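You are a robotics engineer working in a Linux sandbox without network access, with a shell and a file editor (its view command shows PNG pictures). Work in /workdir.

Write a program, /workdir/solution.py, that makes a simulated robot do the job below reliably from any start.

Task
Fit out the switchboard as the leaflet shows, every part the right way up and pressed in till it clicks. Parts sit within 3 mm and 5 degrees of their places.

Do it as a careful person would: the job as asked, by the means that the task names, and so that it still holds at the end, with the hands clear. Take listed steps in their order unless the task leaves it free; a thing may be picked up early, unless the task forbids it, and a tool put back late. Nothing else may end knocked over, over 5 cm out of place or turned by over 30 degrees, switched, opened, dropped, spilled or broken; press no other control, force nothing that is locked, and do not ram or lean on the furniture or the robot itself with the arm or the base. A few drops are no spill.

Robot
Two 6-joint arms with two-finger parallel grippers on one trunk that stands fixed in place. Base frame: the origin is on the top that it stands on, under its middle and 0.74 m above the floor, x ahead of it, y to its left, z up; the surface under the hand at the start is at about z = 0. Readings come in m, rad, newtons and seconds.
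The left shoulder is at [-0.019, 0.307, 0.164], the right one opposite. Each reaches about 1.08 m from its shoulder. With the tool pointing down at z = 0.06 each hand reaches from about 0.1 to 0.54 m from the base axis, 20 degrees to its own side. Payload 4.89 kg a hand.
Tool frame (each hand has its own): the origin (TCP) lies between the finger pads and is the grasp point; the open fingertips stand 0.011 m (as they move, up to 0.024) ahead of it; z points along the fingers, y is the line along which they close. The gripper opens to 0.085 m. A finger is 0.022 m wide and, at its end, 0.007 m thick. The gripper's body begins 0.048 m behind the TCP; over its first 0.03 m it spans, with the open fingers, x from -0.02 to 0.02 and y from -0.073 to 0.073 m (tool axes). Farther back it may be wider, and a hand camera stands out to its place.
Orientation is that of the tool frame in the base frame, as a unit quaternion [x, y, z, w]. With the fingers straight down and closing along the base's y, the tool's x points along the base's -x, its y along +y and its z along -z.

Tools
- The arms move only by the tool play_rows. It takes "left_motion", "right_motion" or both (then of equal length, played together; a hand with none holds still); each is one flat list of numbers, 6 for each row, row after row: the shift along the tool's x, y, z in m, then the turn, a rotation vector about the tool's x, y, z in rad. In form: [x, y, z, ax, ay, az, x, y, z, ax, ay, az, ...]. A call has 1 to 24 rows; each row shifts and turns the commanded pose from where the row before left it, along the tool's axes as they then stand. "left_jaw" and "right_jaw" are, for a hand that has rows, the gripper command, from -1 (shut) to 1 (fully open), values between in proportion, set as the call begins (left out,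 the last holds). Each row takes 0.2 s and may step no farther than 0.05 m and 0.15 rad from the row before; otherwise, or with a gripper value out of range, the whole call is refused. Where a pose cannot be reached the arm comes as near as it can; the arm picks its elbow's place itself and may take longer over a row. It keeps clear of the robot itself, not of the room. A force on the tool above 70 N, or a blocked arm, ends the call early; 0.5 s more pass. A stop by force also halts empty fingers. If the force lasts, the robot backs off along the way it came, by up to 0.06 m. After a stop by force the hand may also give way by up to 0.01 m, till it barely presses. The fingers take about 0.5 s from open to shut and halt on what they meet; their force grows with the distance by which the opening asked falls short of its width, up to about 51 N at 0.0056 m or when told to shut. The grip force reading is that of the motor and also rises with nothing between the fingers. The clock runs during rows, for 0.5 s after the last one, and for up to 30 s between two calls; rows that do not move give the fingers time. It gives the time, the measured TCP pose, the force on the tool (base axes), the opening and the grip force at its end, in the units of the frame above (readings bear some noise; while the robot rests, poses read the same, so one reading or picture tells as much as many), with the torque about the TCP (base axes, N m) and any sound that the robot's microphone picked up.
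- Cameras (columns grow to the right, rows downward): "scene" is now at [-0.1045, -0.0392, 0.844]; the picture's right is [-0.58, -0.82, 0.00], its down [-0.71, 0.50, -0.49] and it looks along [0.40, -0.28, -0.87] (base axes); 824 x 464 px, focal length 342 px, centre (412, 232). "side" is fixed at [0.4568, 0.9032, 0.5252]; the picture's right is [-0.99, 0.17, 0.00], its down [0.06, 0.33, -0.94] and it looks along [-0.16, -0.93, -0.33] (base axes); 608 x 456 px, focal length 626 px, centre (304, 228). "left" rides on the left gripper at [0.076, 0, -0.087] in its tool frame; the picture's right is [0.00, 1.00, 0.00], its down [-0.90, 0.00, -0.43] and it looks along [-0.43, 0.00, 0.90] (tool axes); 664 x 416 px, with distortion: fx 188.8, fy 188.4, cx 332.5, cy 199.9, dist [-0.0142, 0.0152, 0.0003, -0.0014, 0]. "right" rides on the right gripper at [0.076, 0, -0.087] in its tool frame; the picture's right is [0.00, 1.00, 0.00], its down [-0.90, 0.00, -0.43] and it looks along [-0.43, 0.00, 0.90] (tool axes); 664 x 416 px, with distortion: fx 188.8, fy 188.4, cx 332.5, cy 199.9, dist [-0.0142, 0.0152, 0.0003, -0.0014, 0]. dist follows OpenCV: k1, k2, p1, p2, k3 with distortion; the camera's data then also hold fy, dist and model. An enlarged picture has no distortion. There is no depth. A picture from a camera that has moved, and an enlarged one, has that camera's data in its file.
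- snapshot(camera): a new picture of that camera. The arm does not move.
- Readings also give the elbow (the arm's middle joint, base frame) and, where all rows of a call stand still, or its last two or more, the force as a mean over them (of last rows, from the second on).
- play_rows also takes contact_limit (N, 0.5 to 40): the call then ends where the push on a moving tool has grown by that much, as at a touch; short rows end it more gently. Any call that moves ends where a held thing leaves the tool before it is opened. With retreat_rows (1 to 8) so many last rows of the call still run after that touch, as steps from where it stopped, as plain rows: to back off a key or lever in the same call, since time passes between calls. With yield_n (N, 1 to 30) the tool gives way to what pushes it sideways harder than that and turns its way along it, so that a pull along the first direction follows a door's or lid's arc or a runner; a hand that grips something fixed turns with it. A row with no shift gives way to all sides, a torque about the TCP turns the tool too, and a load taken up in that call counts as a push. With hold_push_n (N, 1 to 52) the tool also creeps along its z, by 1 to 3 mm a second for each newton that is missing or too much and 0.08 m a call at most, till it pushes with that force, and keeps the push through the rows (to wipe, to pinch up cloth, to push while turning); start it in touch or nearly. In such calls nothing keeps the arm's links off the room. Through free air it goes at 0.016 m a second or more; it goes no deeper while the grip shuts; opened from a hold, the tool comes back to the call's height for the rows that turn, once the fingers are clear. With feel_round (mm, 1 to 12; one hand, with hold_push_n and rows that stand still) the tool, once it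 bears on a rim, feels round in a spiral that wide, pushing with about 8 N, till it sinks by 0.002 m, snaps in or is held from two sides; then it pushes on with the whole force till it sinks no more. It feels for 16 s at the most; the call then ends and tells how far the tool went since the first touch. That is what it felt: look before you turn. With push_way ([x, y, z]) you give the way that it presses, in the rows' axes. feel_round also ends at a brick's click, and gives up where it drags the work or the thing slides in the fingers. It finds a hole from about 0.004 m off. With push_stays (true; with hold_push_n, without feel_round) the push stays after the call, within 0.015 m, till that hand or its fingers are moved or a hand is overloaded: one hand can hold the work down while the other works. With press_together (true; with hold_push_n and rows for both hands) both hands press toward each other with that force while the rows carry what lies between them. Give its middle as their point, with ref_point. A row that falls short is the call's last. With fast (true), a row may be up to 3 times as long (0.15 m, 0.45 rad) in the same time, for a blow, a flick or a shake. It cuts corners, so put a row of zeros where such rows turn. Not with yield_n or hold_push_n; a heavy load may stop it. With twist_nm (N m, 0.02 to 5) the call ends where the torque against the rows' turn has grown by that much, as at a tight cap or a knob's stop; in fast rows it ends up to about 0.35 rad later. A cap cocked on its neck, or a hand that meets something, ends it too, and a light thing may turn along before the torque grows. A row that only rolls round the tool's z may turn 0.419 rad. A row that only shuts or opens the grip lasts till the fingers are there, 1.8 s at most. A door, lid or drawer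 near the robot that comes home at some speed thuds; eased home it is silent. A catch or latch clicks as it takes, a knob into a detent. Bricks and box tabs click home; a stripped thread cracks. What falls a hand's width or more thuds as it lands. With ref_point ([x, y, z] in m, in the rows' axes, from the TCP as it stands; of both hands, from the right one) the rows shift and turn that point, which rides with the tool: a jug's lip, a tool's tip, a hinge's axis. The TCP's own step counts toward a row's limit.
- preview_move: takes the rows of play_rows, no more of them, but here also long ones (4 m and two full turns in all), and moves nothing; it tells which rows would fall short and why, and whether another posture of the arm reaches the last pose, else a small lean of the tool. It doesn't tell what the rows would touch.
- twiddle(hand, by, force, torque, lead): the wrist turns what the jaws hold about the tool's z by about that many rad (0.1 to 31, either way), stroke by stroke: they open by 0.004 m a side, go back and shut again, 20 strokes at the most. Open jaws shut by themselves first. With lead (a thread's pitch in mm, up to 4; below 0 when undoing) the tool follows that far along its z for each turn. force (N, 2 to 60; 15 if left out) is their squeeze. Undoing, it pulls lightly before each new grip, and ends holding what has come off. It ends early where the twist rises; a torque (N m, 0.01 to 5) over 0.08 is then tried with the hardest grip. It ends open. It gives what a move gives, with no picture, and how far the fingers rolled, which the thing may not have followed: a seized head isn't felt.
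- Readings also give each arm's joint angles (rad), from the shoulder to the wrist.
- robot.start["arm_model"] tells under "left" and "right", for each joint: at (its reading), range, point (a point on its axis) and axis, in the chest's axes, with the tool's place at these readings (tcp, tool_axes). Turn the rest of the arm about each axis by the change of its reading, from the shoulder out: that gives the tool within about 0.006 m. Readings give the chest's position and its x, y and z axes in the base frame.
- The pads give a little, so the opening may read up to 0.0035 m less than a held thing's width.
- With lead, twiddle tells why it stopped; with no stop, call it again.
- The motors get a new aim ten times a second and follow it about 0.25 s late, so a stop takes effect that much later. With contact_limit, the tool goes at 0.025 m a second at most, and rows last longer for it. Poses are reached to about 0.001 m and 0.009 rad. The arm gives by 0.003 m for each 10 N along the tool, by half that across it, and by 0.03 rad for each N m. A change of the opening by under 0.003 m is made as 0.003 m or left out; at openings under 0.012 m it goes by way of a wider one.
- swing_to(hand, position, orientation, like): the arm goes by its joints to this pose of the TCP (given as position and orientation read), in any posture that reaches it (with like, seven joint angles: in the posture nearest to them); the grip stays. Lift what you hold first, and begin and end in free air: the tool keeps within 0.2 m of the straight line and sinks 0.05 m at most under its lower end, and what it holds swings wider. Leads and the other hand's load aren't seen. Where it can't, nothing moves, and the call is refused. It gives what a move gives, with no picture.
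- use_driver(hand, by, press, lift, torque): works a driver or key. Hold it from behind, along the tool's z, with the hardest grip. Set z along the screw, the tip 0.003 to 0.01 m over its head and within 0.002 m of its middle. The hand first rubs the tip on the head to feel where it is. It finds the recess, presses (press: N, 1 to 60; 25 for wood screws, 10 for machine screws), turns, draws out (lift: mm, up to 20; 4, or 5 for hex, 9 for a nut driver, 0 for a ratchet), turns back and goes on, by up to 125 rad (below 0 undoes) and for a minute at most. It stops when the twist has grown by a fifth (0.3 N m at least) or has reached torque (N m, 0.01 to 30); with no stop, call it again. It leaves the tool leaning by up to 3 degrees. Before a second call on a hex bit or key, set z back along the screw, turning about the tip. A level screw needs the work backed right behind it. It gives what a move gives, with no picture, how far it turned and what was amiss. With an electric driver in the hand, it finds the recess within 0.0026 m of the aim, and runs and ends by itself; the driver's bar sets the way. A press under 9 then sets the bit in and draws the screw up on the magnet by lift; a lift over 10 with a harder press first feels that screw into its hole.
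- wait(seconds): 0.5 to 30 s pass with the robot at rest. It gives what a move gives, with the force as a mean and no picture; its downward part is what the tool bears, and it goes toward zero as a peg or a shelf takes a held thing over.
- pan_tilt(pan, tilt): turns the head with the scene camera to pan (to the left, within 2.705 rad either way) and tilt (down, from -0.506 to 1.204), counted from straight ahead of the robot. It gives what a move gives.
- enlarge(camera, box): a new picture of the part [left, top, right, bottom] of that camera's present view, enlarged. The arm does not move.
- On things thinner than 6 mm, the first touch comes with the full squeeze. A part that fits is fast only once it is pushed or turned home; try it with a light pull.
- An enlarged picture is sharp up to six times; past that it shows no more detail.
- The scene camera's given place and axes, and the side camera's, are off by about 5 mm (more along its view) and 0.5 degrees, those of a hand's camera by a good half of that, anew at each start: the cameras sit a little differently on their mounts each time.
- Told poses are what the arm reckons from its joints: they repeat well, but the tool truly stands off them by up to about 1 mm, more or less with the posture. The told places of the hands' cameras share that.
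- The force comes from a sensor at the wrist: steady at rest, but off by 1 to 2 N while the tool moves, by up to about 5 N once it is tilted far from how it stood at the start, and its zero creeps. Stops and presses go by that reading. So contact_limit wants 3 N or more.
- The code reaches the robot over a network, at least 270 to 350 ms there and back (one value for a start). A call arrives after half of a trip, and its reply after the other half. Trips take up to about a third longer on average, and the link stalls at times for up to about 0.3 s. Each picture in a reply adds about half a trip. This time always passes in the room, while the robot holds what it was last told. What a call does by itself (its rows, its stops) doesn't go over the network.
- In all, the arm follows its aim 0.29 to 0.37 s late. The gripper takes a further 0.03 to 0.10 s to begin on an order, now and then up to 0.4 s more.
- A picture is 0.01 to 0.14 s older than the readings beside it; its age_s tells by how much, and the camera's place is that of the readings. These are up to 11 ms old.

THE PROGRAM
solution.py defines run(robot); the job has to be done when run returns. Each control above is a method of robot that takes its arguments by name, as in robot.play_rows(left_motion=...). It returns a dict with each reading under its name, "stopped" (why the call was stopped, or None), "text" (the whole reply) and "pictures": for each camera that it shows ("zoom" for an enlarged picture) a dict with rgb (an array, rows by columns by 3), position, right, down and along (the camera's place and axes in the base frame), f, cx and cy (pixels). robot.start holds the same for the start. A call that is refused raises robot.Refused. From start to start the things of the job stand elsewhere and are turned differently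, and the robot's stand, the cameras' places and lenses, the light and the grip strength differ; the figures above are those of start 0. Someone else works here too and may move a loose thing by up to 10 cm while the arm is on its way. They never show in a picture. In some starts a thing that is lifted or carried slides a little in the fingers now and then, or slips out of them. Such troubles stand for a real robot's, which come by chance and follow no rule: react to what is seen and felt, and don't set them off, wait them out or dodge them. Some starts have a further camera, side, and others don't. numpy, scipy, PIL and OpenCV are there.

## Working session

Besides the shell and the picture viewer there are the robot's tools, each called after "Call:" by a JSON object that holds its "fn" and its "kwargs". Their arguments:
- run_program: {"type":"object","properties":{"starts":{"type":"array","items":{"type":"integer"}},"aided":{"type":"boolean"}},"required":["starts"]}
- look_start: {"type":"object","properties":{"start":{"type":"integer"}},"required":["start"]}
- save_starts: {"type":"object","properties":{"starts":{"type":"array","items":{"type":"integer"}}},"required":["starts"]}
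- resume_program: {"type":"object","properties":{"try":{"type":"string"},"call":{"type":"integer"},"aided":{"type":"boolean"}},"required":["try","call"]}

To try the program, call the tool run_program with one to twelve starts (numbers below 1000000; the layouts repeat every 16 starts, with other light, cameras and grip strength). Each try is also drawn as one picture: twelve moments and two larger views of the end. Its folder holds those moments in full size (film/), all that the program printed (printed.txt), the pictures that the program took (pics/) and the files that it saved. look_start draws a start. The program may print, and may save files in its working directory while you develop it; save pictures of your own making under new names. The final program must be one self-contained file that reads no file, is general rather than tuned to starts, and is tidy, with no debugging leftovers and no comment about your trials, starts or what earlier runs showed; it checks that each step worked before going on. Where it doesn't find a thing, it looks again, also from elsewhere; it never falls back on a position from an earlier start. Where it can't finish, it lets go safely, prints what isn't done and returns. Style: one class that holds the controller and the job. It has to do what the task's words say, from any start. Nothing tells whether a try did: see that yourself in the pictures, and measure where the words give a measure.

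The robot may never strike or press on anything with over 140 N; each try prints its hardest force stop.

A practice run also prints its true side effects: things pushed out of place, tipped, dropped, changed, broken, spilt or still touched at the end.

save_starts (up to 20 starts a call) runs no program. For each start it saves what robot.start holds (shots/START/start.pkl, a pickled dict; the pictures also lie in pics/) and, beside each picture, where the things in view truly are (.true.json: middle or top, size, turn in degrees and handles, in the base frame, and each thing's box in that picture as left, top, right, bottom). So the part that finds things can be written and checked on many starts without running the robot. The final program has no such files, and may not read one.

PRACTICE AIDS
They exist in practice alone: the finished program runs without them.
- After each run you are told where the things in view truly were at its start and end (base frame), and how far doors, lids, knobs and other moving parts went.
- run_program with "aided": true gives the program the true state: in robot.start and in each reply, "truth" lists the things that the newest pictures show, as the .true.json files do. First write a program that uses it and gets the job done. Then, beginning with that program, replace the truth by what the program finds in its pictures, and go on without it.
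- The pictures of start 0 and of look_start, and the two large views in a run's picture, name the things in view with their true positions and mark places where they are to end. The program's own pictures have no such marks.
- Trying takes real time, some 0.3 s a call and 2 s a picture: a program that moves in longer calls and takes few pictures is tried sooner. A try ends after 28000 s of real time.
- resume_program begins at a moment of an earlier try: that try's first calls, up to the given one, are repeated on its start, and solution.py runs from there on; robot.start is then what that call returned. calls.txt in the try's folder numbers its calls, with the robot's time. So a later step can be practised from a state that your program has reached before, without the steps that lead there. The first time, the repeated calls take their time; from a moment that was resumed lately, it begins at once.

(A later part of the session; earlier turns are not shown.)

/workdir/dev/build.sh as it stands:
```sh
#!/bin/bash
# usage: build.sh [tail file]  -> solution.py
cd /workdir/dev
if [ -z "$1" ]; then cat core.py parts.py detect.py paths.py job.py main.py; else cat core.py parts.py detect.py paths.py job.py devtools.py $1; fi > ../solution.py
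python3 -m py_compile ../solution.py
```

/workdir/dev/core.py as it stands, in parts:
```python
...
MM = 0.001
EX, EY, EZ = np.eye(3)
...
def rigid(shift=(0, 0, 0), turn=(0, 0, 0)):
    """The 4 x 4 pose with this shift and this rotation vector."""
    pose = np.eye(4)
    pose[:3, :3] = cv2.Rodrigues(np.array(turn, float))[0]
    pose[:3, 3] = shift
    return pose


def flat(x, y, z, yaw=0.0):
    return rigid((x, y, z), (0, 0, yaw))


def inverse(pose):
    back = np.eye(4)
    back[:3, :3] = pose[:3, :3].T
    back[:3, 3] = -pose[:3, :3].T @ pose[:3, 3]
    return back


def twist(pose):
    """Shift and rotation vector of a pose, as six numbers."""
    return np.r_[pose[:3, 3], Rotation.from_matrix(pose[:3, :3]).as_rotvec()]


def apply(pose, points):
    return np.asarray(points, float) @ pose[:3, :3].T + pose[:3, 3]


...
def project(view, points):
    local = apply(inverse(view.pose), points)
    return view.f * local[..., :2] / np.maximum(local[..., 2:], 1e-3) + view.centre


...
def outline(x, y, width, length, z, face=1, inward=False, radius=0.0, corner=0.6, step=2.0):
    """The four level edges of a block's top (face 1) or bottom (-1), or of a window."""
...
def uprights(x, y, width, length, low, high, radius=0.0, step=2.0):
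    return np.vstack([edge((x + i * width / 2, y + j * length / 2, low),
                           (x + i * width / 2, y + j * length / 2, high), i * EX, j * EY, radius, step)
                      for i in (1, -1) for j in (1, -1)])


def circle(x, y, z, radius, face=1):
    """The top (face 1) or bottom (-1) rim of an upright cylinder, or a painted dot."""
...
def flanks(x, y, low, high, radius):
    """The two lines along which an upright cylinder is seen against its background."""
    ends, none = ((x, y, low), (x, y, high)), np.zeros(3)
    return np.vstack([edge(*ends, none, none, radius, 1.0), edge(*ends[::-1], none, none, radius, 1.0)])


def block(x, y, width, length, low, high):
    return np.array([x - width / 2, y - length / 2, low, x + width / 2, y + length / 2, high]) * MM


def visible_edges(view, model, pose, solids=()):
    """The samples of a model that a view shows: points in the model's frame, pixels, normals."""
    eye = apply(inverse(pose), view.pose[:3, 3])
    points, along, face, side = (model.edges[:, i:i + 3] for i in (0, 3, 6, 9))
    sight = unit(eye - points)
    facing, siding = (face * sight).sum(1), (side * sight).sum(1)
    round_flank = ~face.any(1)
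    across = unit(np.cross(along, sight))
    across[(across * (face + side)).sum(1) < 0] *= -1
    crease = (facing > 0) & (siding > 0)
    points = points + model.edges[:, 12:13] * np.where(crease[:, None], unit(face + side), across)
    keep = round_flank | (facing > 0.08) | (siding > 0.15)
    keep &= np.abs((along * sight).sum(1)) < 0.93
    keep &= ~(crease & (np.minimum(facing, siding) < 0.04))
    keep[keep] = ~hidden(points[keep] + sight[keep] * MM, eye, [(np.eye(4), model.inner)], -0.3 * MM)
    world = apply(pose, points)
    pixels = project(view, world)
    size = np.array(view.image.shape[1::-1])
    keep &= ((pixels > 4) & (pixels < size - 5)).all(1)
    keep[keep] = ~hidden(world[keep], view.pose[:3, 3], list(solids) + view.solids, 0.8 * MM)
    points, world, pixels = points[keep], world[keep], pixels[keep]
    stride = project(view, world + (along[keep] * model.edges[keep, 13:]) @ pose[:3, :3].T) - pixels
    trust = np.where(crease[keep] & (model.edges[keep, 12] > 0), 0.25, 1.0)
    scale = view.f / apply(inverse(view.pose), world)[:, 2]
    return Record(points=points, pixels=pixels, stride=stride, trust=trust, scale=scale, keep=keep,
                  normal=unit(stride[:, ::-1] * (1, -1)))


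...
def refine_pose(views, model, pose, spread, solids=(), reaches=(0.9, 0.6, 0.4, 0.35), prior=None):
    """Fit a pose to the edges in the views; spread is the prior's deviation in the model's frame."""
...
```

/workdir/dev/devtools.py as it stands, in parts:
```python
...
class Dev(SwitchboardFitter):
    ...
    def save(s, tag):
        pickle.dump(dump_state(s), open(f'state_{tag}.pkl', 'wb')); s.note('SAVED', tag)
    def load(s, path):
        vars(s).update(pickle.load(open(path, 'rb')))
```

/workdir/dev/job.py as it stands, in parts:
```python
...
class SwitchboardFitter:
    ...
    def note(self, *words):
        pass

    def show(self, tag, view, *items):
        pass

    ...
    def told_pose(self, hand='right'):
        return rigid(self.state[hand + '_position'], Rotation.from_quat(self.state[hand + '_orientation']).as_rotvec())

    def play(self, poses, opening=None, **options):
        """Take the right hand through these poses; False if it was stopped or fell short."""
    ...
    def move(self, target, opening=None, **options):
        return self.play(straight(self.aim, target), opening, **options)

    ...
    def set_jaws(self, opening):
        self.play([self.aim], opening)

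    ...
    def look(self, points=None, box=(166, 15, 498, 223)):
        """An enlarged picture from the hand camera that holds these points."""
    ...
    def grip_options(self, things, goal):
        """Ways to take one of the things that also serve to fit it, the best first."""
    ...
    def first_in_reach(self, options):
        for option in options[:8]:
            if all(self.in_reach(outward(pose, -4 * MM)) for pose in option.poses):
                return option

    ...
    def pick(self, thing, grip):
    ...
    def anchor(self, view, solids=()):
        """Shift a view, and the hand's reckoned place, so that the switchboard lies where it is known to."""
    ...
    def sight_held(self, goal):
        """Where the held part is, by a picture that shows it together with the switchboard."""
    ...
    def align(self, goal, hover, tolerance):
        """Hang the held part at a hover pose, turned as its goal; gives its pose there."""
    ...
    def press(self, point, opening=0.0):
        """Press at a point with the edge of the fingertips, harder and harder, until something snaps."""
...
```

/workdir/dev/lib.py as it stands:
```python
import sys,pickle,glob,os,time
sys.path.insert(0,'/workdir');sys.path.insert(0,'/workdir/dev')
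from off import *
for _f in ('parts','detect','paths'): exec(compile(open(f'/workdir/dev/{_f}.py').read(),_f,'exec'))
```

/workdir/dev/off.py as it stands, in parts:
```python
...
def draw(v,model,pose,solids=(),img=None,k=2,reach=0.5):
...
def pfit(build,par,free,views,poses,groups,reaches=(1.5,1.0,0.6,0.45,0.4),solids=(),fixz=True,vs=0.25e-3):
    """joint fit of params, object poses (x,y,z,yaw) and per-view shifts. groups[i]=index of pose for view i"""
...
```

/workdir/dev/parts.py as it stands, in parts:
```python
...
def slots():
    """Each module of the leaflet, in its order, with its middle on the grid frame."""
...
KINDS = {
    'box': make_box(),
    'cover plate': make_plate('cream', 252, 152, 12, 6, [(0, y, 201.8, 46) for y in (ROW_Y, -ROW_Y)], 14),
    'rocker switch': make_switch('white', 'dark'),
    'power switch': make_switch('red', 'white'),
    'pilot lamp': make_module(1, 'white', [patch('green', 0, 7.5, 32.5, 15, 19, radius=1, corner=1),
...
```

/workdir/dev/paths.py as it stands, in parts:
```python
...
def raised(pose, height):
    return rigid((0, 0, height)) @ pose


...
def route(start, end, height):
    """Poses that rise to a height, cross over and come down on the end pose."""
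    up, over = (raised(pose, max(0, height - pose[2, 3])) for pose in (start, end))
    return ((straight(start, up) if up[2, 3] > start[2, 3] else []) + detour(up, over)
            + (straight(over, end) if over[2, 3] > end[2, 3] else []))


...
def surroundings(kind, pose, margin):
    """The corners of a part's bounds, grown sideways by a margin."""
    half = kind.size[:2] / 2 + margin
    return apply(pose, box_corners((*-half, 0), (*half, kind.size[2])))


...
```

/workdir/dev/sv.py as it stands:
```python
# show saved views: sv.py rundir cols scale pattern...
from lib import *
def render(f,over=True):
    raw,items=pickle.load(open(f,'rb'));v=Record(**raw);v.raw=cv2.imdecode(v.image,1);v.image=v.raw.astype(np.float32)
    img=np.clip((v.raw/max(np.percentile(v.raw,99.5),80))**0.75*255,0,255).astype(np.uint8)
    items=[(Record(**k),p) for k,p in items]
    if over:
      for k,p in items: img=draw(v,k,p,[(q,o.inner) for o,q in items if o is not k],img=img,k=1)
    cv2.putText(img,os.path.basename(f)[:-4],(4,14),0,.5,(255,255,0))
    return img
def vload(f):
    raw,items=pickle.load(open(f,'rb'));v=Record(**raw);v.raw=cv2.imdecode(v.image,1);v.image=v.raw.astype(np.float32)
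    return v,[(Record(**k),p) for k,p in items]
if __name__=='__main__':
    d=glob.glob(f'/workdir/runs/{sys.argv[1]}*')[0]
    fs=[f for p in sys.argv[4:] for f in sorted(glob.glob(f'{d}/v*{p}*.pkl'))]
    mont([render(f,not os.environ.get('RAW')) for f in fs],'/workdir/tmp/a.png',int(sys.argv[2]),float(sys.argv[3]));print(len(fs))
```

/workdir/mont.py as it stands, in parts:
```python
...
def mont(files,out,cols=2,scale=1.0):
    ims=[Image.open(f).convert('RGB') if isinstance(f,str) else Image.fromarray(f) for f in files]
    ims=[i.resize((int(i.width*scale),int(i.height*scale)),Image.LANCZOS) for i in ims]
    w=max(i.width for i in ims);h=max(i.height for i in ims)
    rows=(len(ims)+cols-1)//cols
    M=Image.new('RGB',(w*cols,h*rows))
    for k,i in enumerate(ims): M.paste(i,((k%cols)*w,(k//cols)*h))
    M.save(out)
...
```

View /workdir/tmp/a.png

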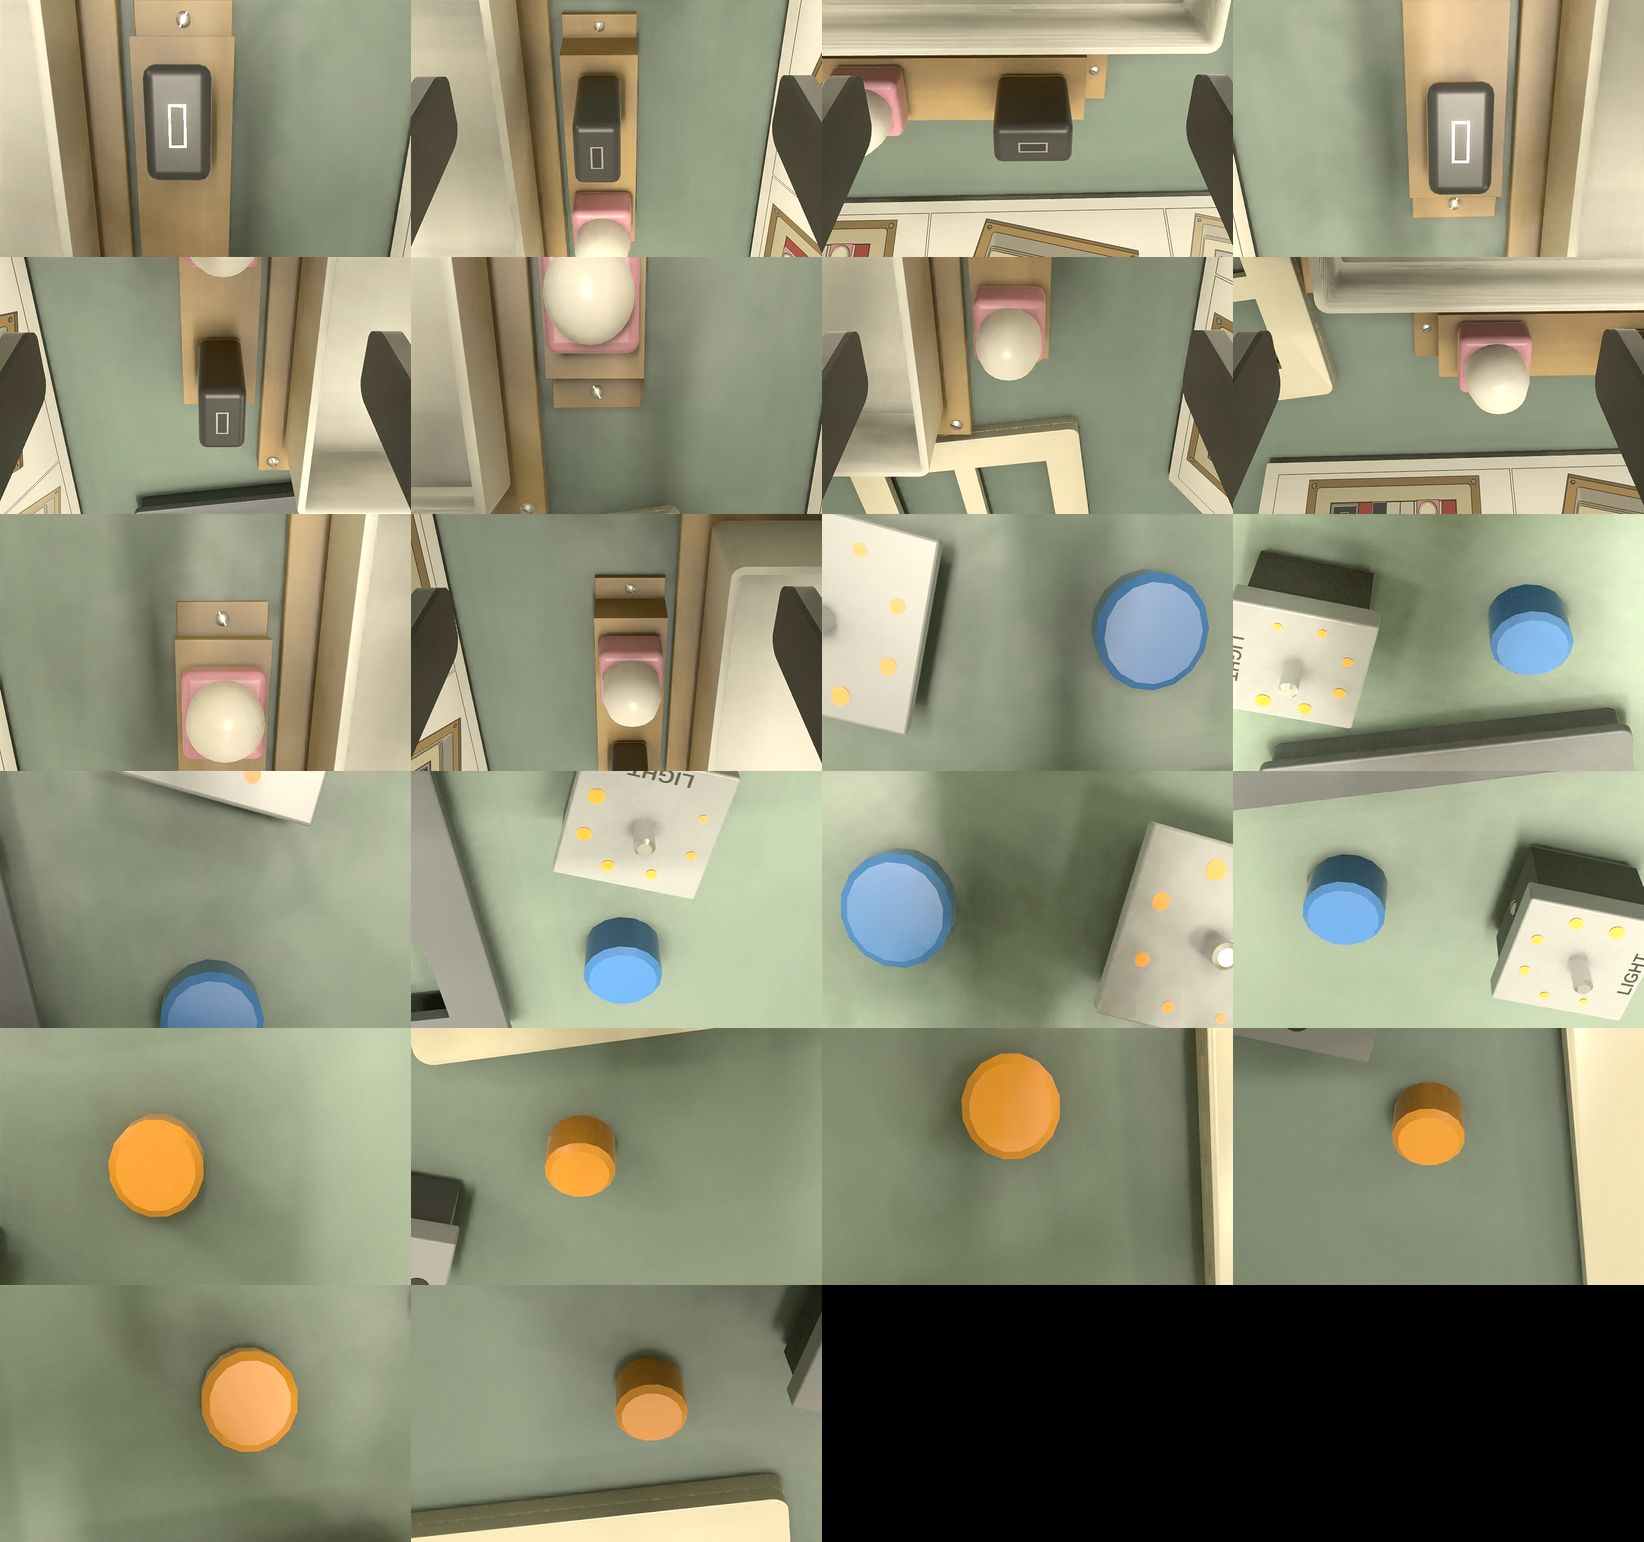

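```bash
cd /workdir && cat > dev/e9.py <<'E'
def run(robot):
    s = Dev(robot); s.load('/workdir/runs/020_start2/state_m13.pkl')
    where = {n: np.array([x, y, 36]) * MM for n, x, y in slots()}
    for name, host, off in (('blue knob', 'fan regulator', (0, 0, 31)), ('orange knob', 'dimmer', (0, 0, 31)), ('night light', 'white socket', (0, -7, 30))):
        kind = KINDS[name]
        shift = where[host] + np.array(off) * MM; goal = s.box @ rigid(shift)
        things = [t for t in s.things if t.name == name]
        for t in things:
            s.note('thing', name, twist(inverse(s.box) @ t.pose) * 1e3)
            if kind.family == 'knob': t.pose[:3, :3] = goal[:3, :3]
            elif (t.pose[:3, 0] @ goal[:3, 0]) < 0: t.pose = t.pose @ flat(0, 0, 0, np.pi)
        os_ = s.grip_options(things, goal); s.note('==', name, [(o.grip.label, round(o.gap * 1e3, 1), round(o.cost, 1)) for o in os_[:10]])
        o = s.first_in_reach(os_)
        s.pick(o.thing, o.grip)
        up = 0.022 if kind.family == 'knob' else 0.032
        if kind.family == 'plug':
            s.shift((0, 0, 0.04))
            for cam in ('side', 'scene'):
                try:
                    p = s.robot.snapshot(camera=cam)['pictures'][cam]
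                    v = Record(pose=np.r_[np.c_[p['right'], p['down'], p['along'], p['position']], [[0, 0, 0, 1]]], f=p['f'], centre=np.array([p['cx'], p['cy']]))
                    c = project(v, (s.aim @ s.held.pose)[None, :3, 3])[0]
                    z = s.robot.enlarge(camera=cam, box=[int(c[0] - 50), int(c[1] - 38), int(c[0] + 50), int(c[1] + 38)])['pictures']['zoom']
                    pickle.dump((z, s.aim @ s.held.pose), open(f'plug_{cam}.pkl', 'wb'))
                except robot.Refused as e: s.note(e)
        hover = raised(goal, up)
        s.move(raised(s.aim, max(0.005, hover[2, 3] - (s.aim @ s.held.pose)[2, 3])))
        s.play(route(s.aim, hover @ inverse(s.held.pose), s.aim[2, 3]))
        pose = s.align(goal, hover, (0.02, 0.02, 0.012 if kind.family == 'plug' else 9))
        way = goal[:3, 3] - pose[:3, 3]
        s.shift(way * (1, 1, 0))
        s.shift((0, 0, way[2] - 0.003), 1 * MM, contact_limit=6)
        s.note('stop at', (s.told_pose() @ s.held.pose)[2, 3] - goal[2, 3])
        s.sight_held(goal)
        for _ in range(8):
            s.shift((0, 0, -0.00299), MM)
            s.note('z', ((s.told_pose() @ s.held.pose)[2, 3] - goal[2, 3]) * 1e3)
            if 'heard' in s.state['text'] or s.state['stopped'] or s.state['right_ft_force'][2] > 24: break
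        heard = 'heard' in s.state['text']
        s.set_jaws(s.held.grip.width + 8 * MM); s.held = None
        s.shift((0, 0, 0.035))
        def free():
            view = s.look(surroundings(kind, goal, 30 * MM)); s.anchor(view, [(goal, kind.inner)])
            fit = refine_pose([view], kind, goal, [2e-3] * 3 + [.03] * 3, reaches=(3, 2, 1.5, 1, .7, .5)); s.show('loose', view, (kind, fit.pose))
            s.note('loose', twist(inverse(goal) @ fit.pose) * 1e3, fit.support)
            return fit.pose
        p = free()
        if not heard and p[2, 3] - goal[2, 3] < 0.008:
            s.press(apply(p, (0, 0, kind.size[2]))); s.shift((0, 0, 0.02), opening=0.06); free()
        s.fitted.append((name, shift))
    s.save('end')
E
dev/build.sh e9.py
```

```text
(no output)
```

Call:
{"fn": "resume_program", "kwargs": {"try": "020_start2", "call": 377, "aided": true}}

```text
start 2: the program ran to its end; ended at 749 s after 87 calls; force stops 0; side effects: none; picture: runs/022_start2/film.png
truly, at the start (base frame, m): grid frame middle [0.359, -0.117, 0.007], turned -82.0 degrees; pilot lamp module middle [0.089, -0.541, 0.016], turned -80.0 degrees; rocker switch module middle [0.2, -0.177, 0.017], turned -95.0 degrees; rocker switch module middle [0.15, -0.672, 0.017], turned -97.0 degrees; rocker switch module middle [0.225, -0.137, 0.017], turned -87.0 degrees; bell push module middle [0.142, -0.089, 0.017], turned -127.0 degrees; fan regulator module middle [0.165, 0.07, 0.02], turned -115.0 degrees; dimmer module middle [0.296, 0.058, 0.02], turned -104.0 degrees; power switch module middle [0.162, -0.745, 0.017], turned -63.0 degrees; socket module middle [0.172, -0.898, 0.015], turned -66.0 degrees; rocker switch module middle [0.212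, -0.608, 0.017], turned -53.0 degrees; rocker switch module middle [0.208, -0.055, 0.017], turned -58.0 degrees; charging port module middle [0.137, -0.23, 0.015], turned -66.0 degrees; power switch module middle [0.214, -0.686, 0.017], turned -85.0 degrees; socket module middle [0.295, -0.876, 0.015], turned -105.0 degrees; cover plate middle [0.37, -0.667, 0.006], turned -82.0 degrees
truly, at the end (base frame, m): grid frame middle [0.273, -0.4, 0.051], turned -90.0 degrees; pilot lamp module middle [0.303, -0.311, 0.052], turned -90.0 degrees; rocker switch module middle [0.303, -0.378, 0.053], turned -89.0 degrees; rocker switch module middle [0.243, -0.378, 0.054], turned -89.0 degrees; rocker switch module middle [0.303, -0.355, 0.053], turned -90.0 degrees; bell push module middle [0.303, -0.4, 0.053], turned -90.0 degrees; fan regulator module middle [0.303, -0.434, 0.056], turned -90.0 degrees; dimmer module middle [0.303, -0.478, 0.056], turned -90.0 degrees; power switch module middle [0.243, -0.311, 0.053], turned -90.0 degrees; socket module middle [0.243, -0.344, 0.051], turned -90.0 degrees; rocker switch module middle [0.216, -0.613, 0.017], turned -66.0 degrees; rocker switch module middle [0.303, -0.333, 0.053], turned -90.0 degrees; charging port module middle [0.243, -0.422, 0.052], turned -89.0 degrees; power switch module middle [0.243, -0.445, 0.054], turned -90.0 degrees; socket module middle [0.291, -0.898, 0.015], turned -105.0 degrees; cover plate middle [0.37, -0.667, 0.006], turned -82.0 degrees
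```

```bash
cd /workdir && cat runs/022_start2/log.txt | sed 's/miss \[[^]]*\]//' | grep -vE 'preview|play [0-9]+ \{\}  F \[-?[01]\.[0-9], -?[01]\.[0-9], -?[01]\.[0-9]\] open [0-9.]+ *$' | cut -c1-200; ls runs/022_start2; python3 dev/sv.py 022 4 0.6 ''
```

```text
[377 618] thing blue knob [-452.55   99.12   -0.19    0.     -0.     -2.42]
[377 618] == blue knob [((0, 0, 0), 0.0, 0.0), ((90, 0, 0), 0.0, 0.0), ((180, 0, 0), 0.0, 0.0), ((225, 0, 0), 0.0, 0.0), ((270, 0, 0), 0.0, 0.0), ((315, 0, 0), 0.0, 0.0), ((0, 8, 0), 0.0, 0.2), ((180,
[380 624] play 17 {'right_jaw': -0.13647058823529423}  F [0.7, -0.4, -0.1] open 0.0369 
[381 624] pick blue knob [ 0.92  0.85  0.15  0.    0.   -0.  ] 0.85 0.0001780074822310302
[383 627] play 1 {'contact_limit': 8}  F [-0.6, 0.1, 0.4] open 0.0369 
[384 629] play 1 {'right_jaw': -1.0}  F [-0.5, 0.4, 0.7] open 0.0279 
[386 630] held [-0.06  0.06 -0.14  1.92 -0.09  0.  ] 0.88 85 0.00012088714196718203
[389 635] held [-0.2   0.14 -0.47  2.98 -0.91 -0.  ] 0.76 83 -0.0008928224303756994
[389 635] anchor [-0.26 -0.4   0.48] 0.51 548
[389 635] at [-0.38 -2.76 22.68 -1.51  0.06 -6.71]
[391 643] play 24 {'contact_limit': 6}  F [0.1, -0.5, 0.8] open 0.0276 stopped in row 24 (right hand): the force on the tool changed by as much as was asked; the commanded pose now lies on the row's l
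[391 643] stop at 0.0006169479837399988
[392 643] held [ 0.07  0.09 -0.    2.28  0.44  0.  ] 0.85 83 3.7900743562463086e-05
[392 643] anchor [-0.08 -0.21  0.24] 0.53 340
[392 643] at [ 0.73  0.06  1.38 -1.76  1.77 -7.04]
[393 645] play 3 {}  F [-2.3, 1.0, 9.2] open 0.0276 
[393 645] z 0.99
[394 646] play 3 {}  F [-4.7, 2.4, 17.9] open 0.0276 
[394 646] z 0.89
[395 648] play 3 {}  F [-4.9, 1.5, 25.5] open 0.0276 
[395 648] z 0.79
[396 650] play 1 {'right_jaw': -0.16000000000000014}  F [0.0, -0.6, 0.6] open 0.0365 
[398 651] anchor [-0.13 -0.05  0.25] 0.65 549
[398 651] loose [ 0.37  0.39  0.92 -0.16 -0.18 -0.29] 0.75
[399 655] play 12 {'right_jaw': -1.0}  F [-0.7, -0.2, 0.2] open 0.0 
[400 657] play 4 {}  F [-1.0, 0.1, 5.9] open 0.0 
[400 657] z -0.4
[401 659] play 4 {}  F [-4.7, 1.6, 16.5] open 0.0 
[401 659] z -0.6
[402 660] play 4 {}  F [-7.3, 3.0, 26.2] open 0.0 heard: snap
[402 660] z -2.0
[404 663] play 1 {'right_jaw': 0.4117647058823528}  F [0.6, -0.4, -0.3] open 0.06 
[405 663] anchor [-0.22  0.05  0.36] 0.74 491
[405 663] loose [ 0.02 -0.13 -0.14 -1.43  1.14  0.  ] 0.93
[405 663] thing orange knob [442.64  89.51  -0.2    0.    -0.    -2.42]
[405 663] == orange knob [((0, 0, 0), 0.0, 0.0), ((90, 0, 0), 0.0, 0.0), ((135, 0, 0), 0.0, 0.0), ((180, 0, 0), 0.0, 0.0), ((225, 0, 0), 0.0, 0.0), ((270, 0, 0), 0.0, 0.0), ((315, 0, 0), 0.0, 0.0), ((
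[408 669] play 14 {'right_jaw': -0.2282352941176471}  F [0.1, -0.3, 0.4] open 0.0329 
[409 669] pick orange knob [ 1.26 -0.14  0.13 -0.    0.   -0.  ] 0.81 0.00045189333345206585
[411 672] play 1 {'contact_limit': 8}  F [-0.2, -0.2, 0.4] open 0.0329 
[412 674] play 1 {'right_jaw': -1.0}  F [-0.2, -0.5, 0.6] open 0.0236 
[414 675] held [-0.09  0.09 -0.23 -0.07 -3.92 -0.  ] 0.92 84 -4.7006918853566514e-05
[417 680] held [-0.04  0.11 -0.1   1.12 -0.71  0.  ] 0.93 84 0.0016301383445468678
[417 680] anchor [-0.2  -0.27  0.38] 0.5 360
[417 680] at [ 0.57 -1.41 21.88  1.06  6.97  4.5 ]
[419 686] play 24 {'contact_limit': 6}  F [-0.4, -0.9, 1.0] open 0.0236 stopped in row 17 (right hand): the force on the tool changed by as much as was asked; the commanded pose now lies on the row's 
[419 686] stop at 0.008148106859331344
[420 686] held [ 0.2   0.11  0.17  1.2  -3.89  0.  ] 0.86 84 -2.046323677855268e-05
[420 686] anchor [-0.28 -0.45  0.71] 0.55 282
[420 686] at [0.33 0.55 9.25 0.75 3.43 4.11]
[421 688] z 5.11
[422 690] z 2.71
[423 691] play 3 {}  F [-1.1, -0.1, 3.5] open 0.0236 
[423 691] z 1.01
[424 693] play 3 {}  F [-3.3, 1.5, 11.7] open 0.0236 
[424 693] z 0.81
[425 694] play 3 {}  F [-2.6, 1.6, 19.6] open 0.0236 
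[425 694] z 0.71
[426 696] play 3 {}  F [-5.6, 3.5, 26.1] open 0.0236 heard: snap
[426 696] z -0.29
[427 698] play 1 {'right_jaw': -0.251764705882353}  F [-0.6, -0.2, 0.5] open 0.0325 
[429 699] anchor [-0.08 -0.43  0.53] 0.58 361
[429 699] loose [ 0.55 -0.03  0.53 -1.15 -1.44 -0.7 ] 0.85
[429 699] thing night light [ 44.21 109.99  21.41   0.    -0.   -27.44]
[429 699] == night light [((270, 16, 0), 0.0, np.float64(1.9))]
[432 704] play 14 {'right_jaw': 0.051764705882352935}  F [0.0, -0.2, 0.5] open 0.0452 
[433 704] pick night light [-1.68  0.22  0.22  0.    0.   25.13] 0.87 0.47
[435 708] play 1 {'contact_limit': 8}  F [-0.5, -0.1, -0.3] open 0.0452 
[436 709] play 1 {'right_jaw': -1.0}  F [-0.2, 0.0, 0.4] open 0.0359 
[438 711] held [ -0.     3.75   1.45 118.66  -0.76   3.74] 0.75 3 0.57
[446 718] held [  0.     3.62   1.41 119.76  -0.74   3.64] 1.0 3 0.56
[446 718] anchor [ 0.14  0.41 -0.16] 0.51 356
[446 718] at [ 0.2  -0.47 31.36 -0.54 -1.7   0.48]
[448 725] play 24 {'contact_limit': 6}  F [1.7, -0.8, -1.3] open 0.0359 stopped in row 23 (right hand): the force on the tool changed by as much as was asked; the commanded pose now lies on the row's 
[448 725] stop at 0.012327612176269223
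[449 725] held [  0.     3.56   1.39 120.33  -0.61   3.01] 1.0 3 0.55
[449 725] anchor [-0.1   0.65  0.05] 0.5 311
[449 725] at [-0.56  2.18 12.51  7.54 -1.58  2.  ]
[450 728] play 3 {}  F [4.4, 0.9, 4.8] open 0.0359 
[450 728] z 12.33
[451 729] play 3 {}  F [1.1, 1.3, 13.7] open 0.0359 
[451 729] z 11.25
[452 731] play 3 {}  F [-1.5, 0.5, 13.2] open 0.0359 
[452 731] z 8.02
[453 732] play 3 {}  F [-5.9, -1.8, 24.4] open 0.0359 
[453 732] z 7.94
[454 735] play 1 {'right_jaw': 0.028235294117647136}  F [0.1, 0.1, 0.5] open 0.0435 
[456 736] anchor [-0.2   0.46 -0.18] 0.59 470
[456 736] loose [ 0.85 -0.35 -0.01 -0.53  2.74  4.49] 0.66
[457 738] play 1 {'right_jaw': -1.0}  F [0.4, -0.9, 0.2] open 0.0 
[458 740] play 4 {}  F [0.0, 0.2, 3.2] open 0.0 
[458 740] z -0.37
[459 742] play 4 {}  F [-0.2, 1.3, 14.7] open 0.0 
[459 742] z -0.87
[460 744] play 4 {}  F [-0.3, 0.2, 20.3] open 0.0 
[460 744] z -2.87
[461 746] play 4 {}  F [-2.5, 2.1, 25.1] open 0.0 heard: snap
[461 746] z -5.27
[463 748] play 1 {'right_jaw': 0.4117647058823528}  F [0.3, -1.1, -0.2] open 0.06 
[464 748] anchor [-0.17  0.17  0.37] 0.61 709
[464 748] loose [ 0.76 -0.46 -0.55 10.9   1.84  2.36] 0.84
[464 748] SAVED end
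calls.txt
film
film.png
log.txt
pics
plug_scene.pkl
plug_side.pkl
printed.txt
solution.py
state_end.pkl
v0381_001_pick.pkl
v0386_002_held.pkl
v0389_003_align.pkl
v0392_004_align.pkl
v0398_005_loose.pkl
v0405_006_loose.pkl
v0409_007_pick.pkl
v0414_008_held.pkl
v0417_009_align.pkl
v0420_010_align.pkl
v0429_011_loose.pkl
v0433_012_pick.pkl
v0438_013_held.pkl
v0446_014_align.pkl
v0449_015_align.pkl
v0456_016_loose.pkl
v0464_017_loose.pkl
17
```

View /workdir/tmp/a.png

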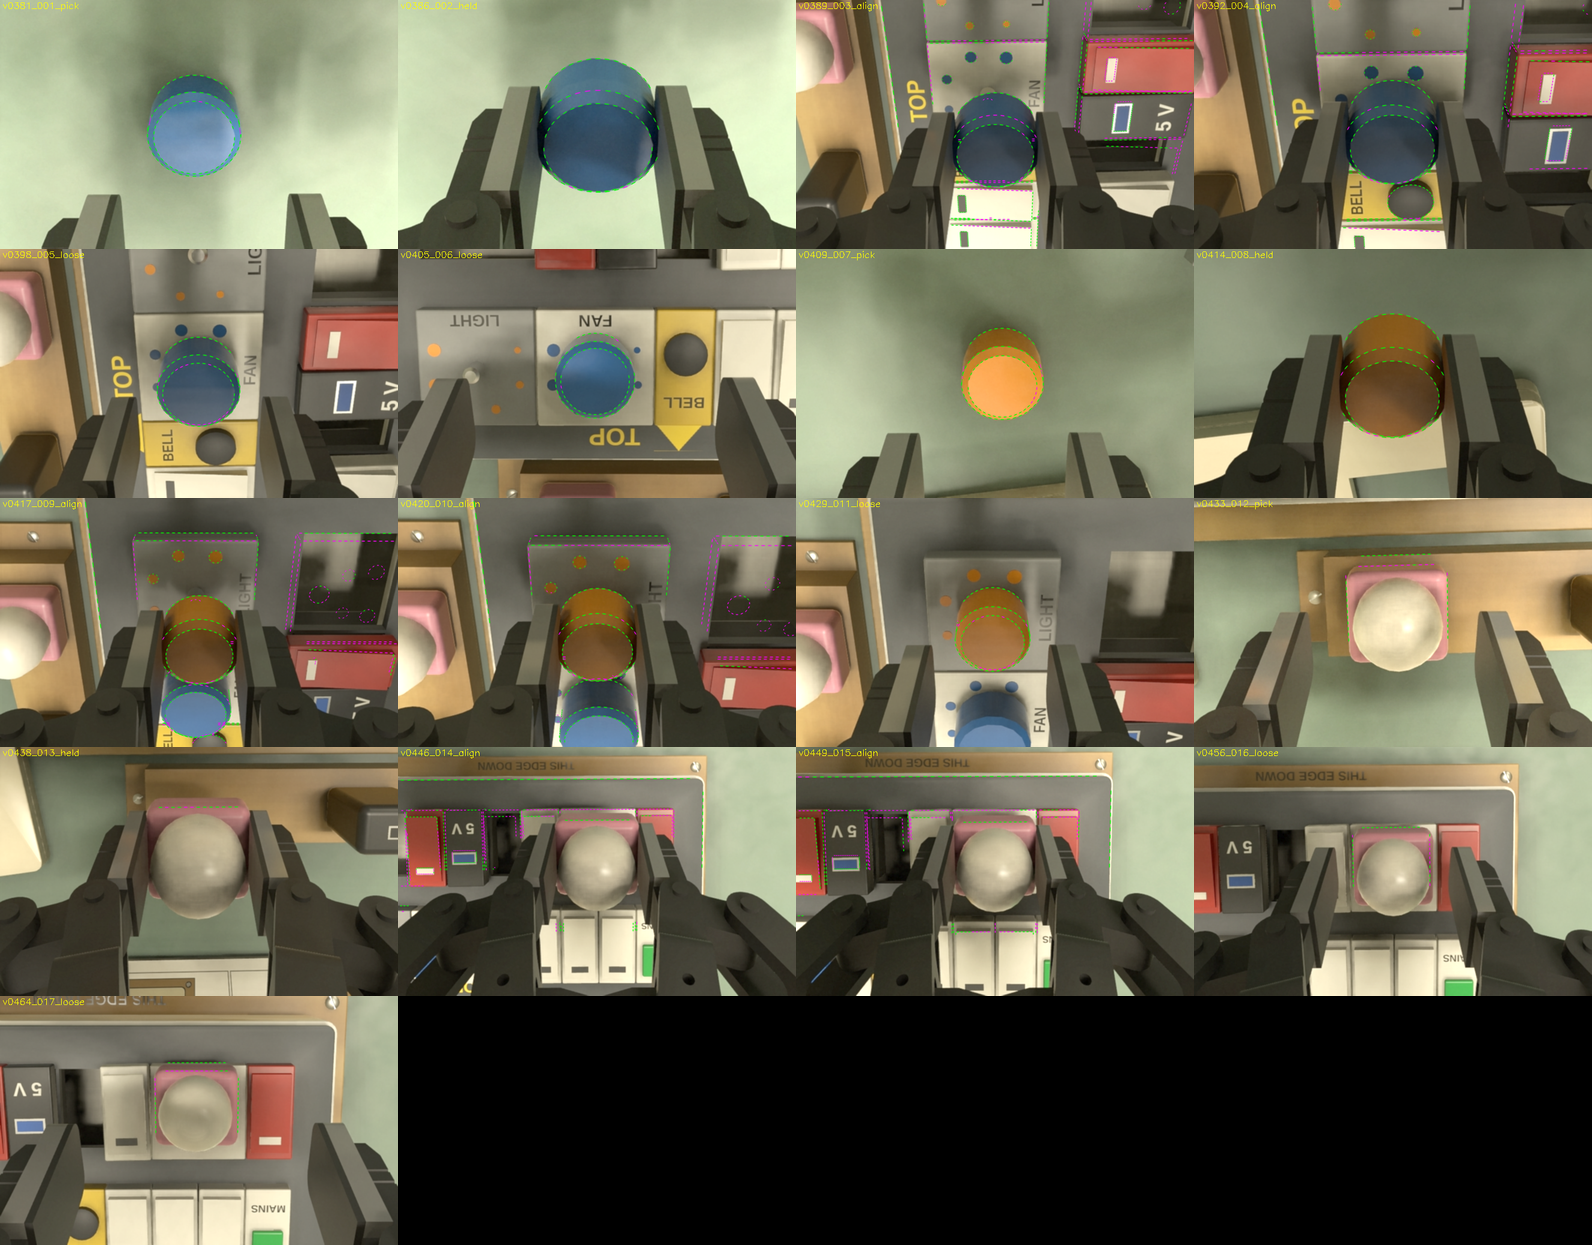

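```bash
cd /workdir/dev && cat > q2.py <<'E'
from sv import *
ims=[]
for c in ('side','scene'):
    z,P=pickle.load(open(f'../runs/022_start2/plug_{c}.pkl','rb'))
    a=z['rgb'];a=np.ascontiguousarray(np.clip((a/max(np.percentile(a,99.5),80))**0.7*255,0,255).astype(np.uint8));ims.append(a)
    print(z['f'],z['position'],z['along'],P[:3,3],z['f']/np.linalg.norm(P[:3,3]-z['position'])/1e3)
v,it=vload('../runs/022_start2/v0438_013_held.pkl');ims.append(render('../runs/022_start2/v0438_013_held.pkl',False))
ims.append(render('../runs/022_start2/v0464_017_loose.pkl',False))
mont(ims,'../tmp/a.png',2,1)
E
python3 q2.py
```

```text
3184.2 [0.44 0.53 0.38] [-0.28 -0.9  -0.32] [ 0.39 -0.44  0.11] 3.1521140592308416
2140.8 [-0.11 -0.04  0.84] [ 0.34 -0.3  -0.89] [ 0.39 -0.44  0.11] 2.212606473869202
```

View /workdir/tmp/a.png

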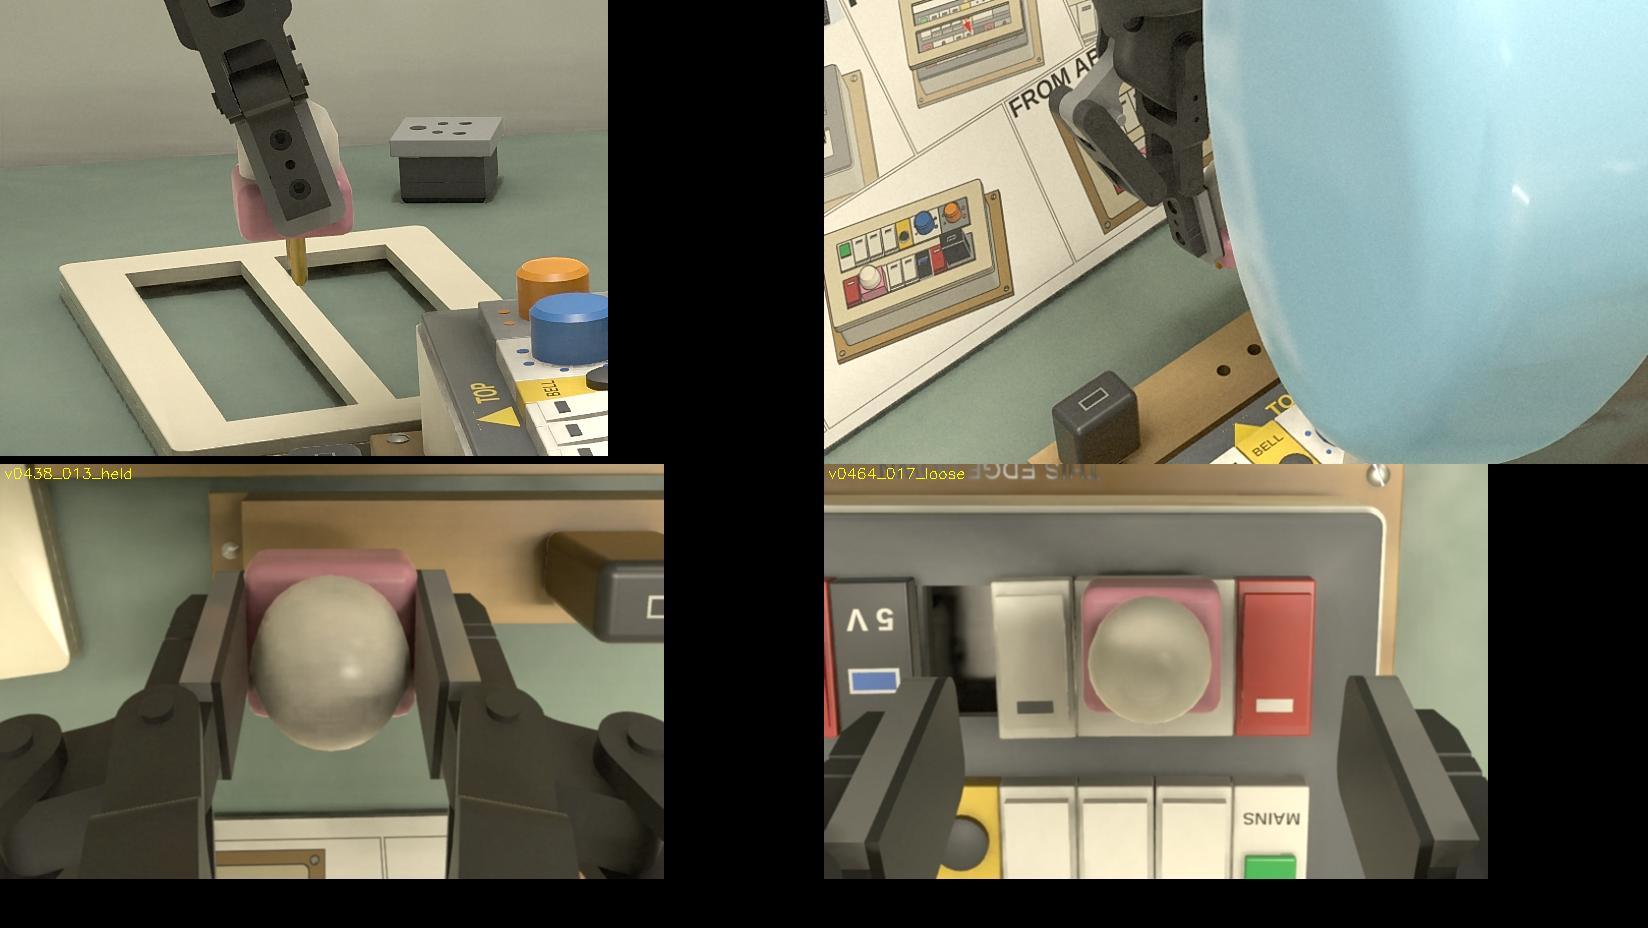

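```bash
cd /workdir/dev && cat m8.py m9.py | head -30; python3 - <<'E'
import re
s=open('core.py').read()
s=s.replace('''def block(x, y, width''','''def dome(x, y, z, radius):
    """The line along which the upper half of a ball is seen against its background."""
    rows = circle(x, y, z, radius)
    rows[:, :3], rows[:, 6:12], rows[:, 12] = np.array([x, y, z]) * MM, np.r_[0, 0, 0, EZ], radius * MM
    return rows


def block(x, y, width''')
s=s.replace('''    across[(across * (face + side)).sum(1) < 0] *= -1
''','''    inward = (across * (face + side)).sum(1) < 0
    across[inward] *= -1
''')
s=s.replace('''    keep = round_flank | (facing > 0.08) | (siding > 0.15)
''','''    keep = np.where(round_flank, ~inward, (facing > 0.08) | (siding > 0.15))
''')
open('core.py','w').write(s)
E
cat > q3.py <<'E'
from sv import *
M=np.load('../tmp/M2.npy')
vs=[load(f'../runs/005_start2/lamp_{k}.pkl',M) for k in ('01','11','21','20')]
for f in ('v0433_012_pick',):
    vs.append(vload(f'../runs/022_start2/{f}.pkl')[0])
def build(w,l,h,r,R,zc):
    return Record(edges=np.vstack([outline(0,0,w,l,h,radius=r,corner=4.3),uprights(0,0,w,l,4.3,16,r),outline(0,0,w,l,0,-1,radius=r,corner=4.3),dome(0,0,zc,R),flanks(0,0,22,29,R),circle(0,0,h,R,-1)]),
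      inner=np.array([block(0,0,w-2.6,l-2.6,1.3,h-1.3),block(0,0,21,21,20,37),block(0,0,27.5,10,20,34),block(0,0,10,27.5,20,34)]))
P=vload('../runs/022_start2/v0433_012_pick.pkl')[1][0][1]
par,poses=pfit(build,dict(w=35.7,l=33.8,h=20.3,r=4.3,R=15,zc=31),['w','l','h','R','zc'],vs,[P],[0]*5,reaches=(2,2,1.5,1,.7,.5,.4))
m=build(**par)
mont([draw(v,m,poses[0],k=1) for v in vs],'../tmp/a.png',3,0.8)
E
python3 q3.py
```

```text
from m6 import *
def box(w,l,z,wall):
    return mk(outline(0,0,w,l,z,corner=7,step=4),outline(0,0,w-2*wall,l-2*wall,z,inward=True,corner=5,step=4),
      inner=[block(s*(w-wall)/2,0,wall,l,0,z) for s in(1,-1)]+[block(0,s*(l-wall)/2,w,wall,0,z) for s in(1,-1)])
def board(bw,bl,bz):
    return mk(outline(0,0,bw,bl,bz,corner=1,step=4),inner=[block(0,0,246,146,0,54)])
S=['boxc_?0','box_*','coverc_00','coverc_10','boxc_01','boxc_11']
for w,l,z in ((240,140,54),(244,144,50),(242,142,53),(244,144,52),(244,144,54),(240,140,56)):
    go('box',box,dict(w=w,l=l,z=z,wall=3.5),[(S,(0.2725,-0.3985,-90))],pre=1,reaches=(2,1.5,1.5,1,1,.7,.5,.4))
for w,l,z in ((276,176,8),(280,180,6),(278,178,8),(280,180,8)):
    go('board',board,dict(bw=w,bl=l,bz=z),[(S,(0.2725,-0.3985,-90))],pre=1,reaches=(2,1.5,1.5,1,1,.7,.5,.4))
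for w,l,h in((34,34,20),(34,34,18),(34,32,22),(36,34,18)):
    go('lamp',lamp,dict(w=w,l=l,h=h,r=3,dr=15,dz=0),[(['lamp_*'],(0.3864,-0.4425,-90,.022))],pre=.5,fixed=('dr','dz'))
from m6 import *
def box(w,l,z,wall,r,bw,bl,bz,sx,sy,sr,sz):
    return mk(outline(0,0,w,l,z,radius=r,corner=7,step=4),outline(0,0,w-2*wall,l-2*wall,z,inward=True,corner=5,step=4),outline(0,0,bw,bl,bz,corner=1,step=4),
      *[circle(i*sx,j*sy,sz,sr) for i in(1,-1) for j in(1,-1)],inner=[block(s*(w-wall)/2,0,wall,l,0,z) for s in(1,-1)]+[block(0,s*(l-wall)/2,w,wall,0,z) for s in(1,-1)])
a=go('box',box,dict(w=244,l=144,z=54,wall=4,r=.5,bw=280,bl=180,bz=8,sx=131,sy=81,sr=4,sz=8.5),[(['box_*','boxc_?0','boxc_01','boxc_11','boxc_21'],(0.2724,-0.3997,-90))],pre=2)
mont(a[:6],'tmp/a.png',3,0.9)
w=35.47(0.14)  l=36.57(0.12)  h=21.88(0.24)  R=16.05(0.11)  zc=29.43(0.30) | inl 0.36 shift sd [0.15 0.12 0.09] [(array([ 383.5 , -441.86,   21.59]), np.float64(-89.99))]
```

View /workdir/tmp/a.png

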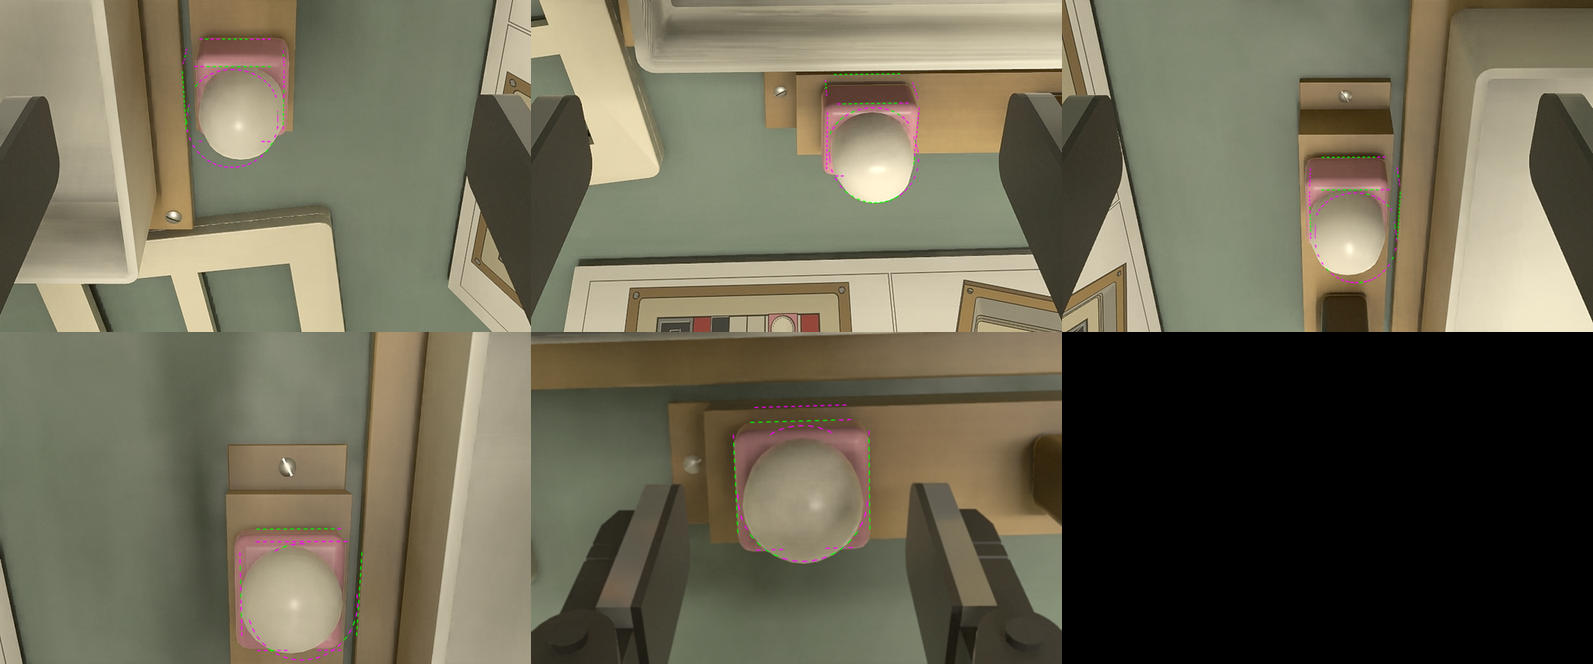

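```bash
cd /workdir/dev && sed -i 's/^P=vload.*/P=flat(0.3864,-0.4422,0.0216,-np.pi\/2)/; s/reaches=(2,2,1.5,1,.7,.5,.4)/reaches=(1.5,1.2,1,.7,.5,.4)/' q3.py && python3 q3.py
```

```text
w=36.08(0.14)  l=33.91(0.11)  h=18.75(0.22)  R=14.99(0.06)  zc=27.59(0.20) | inl 0.63 shift sd [0.08 0.16 0.05] [(array([ 386.66, -441.68,   21.47]), np.float64(-90.07))]
```

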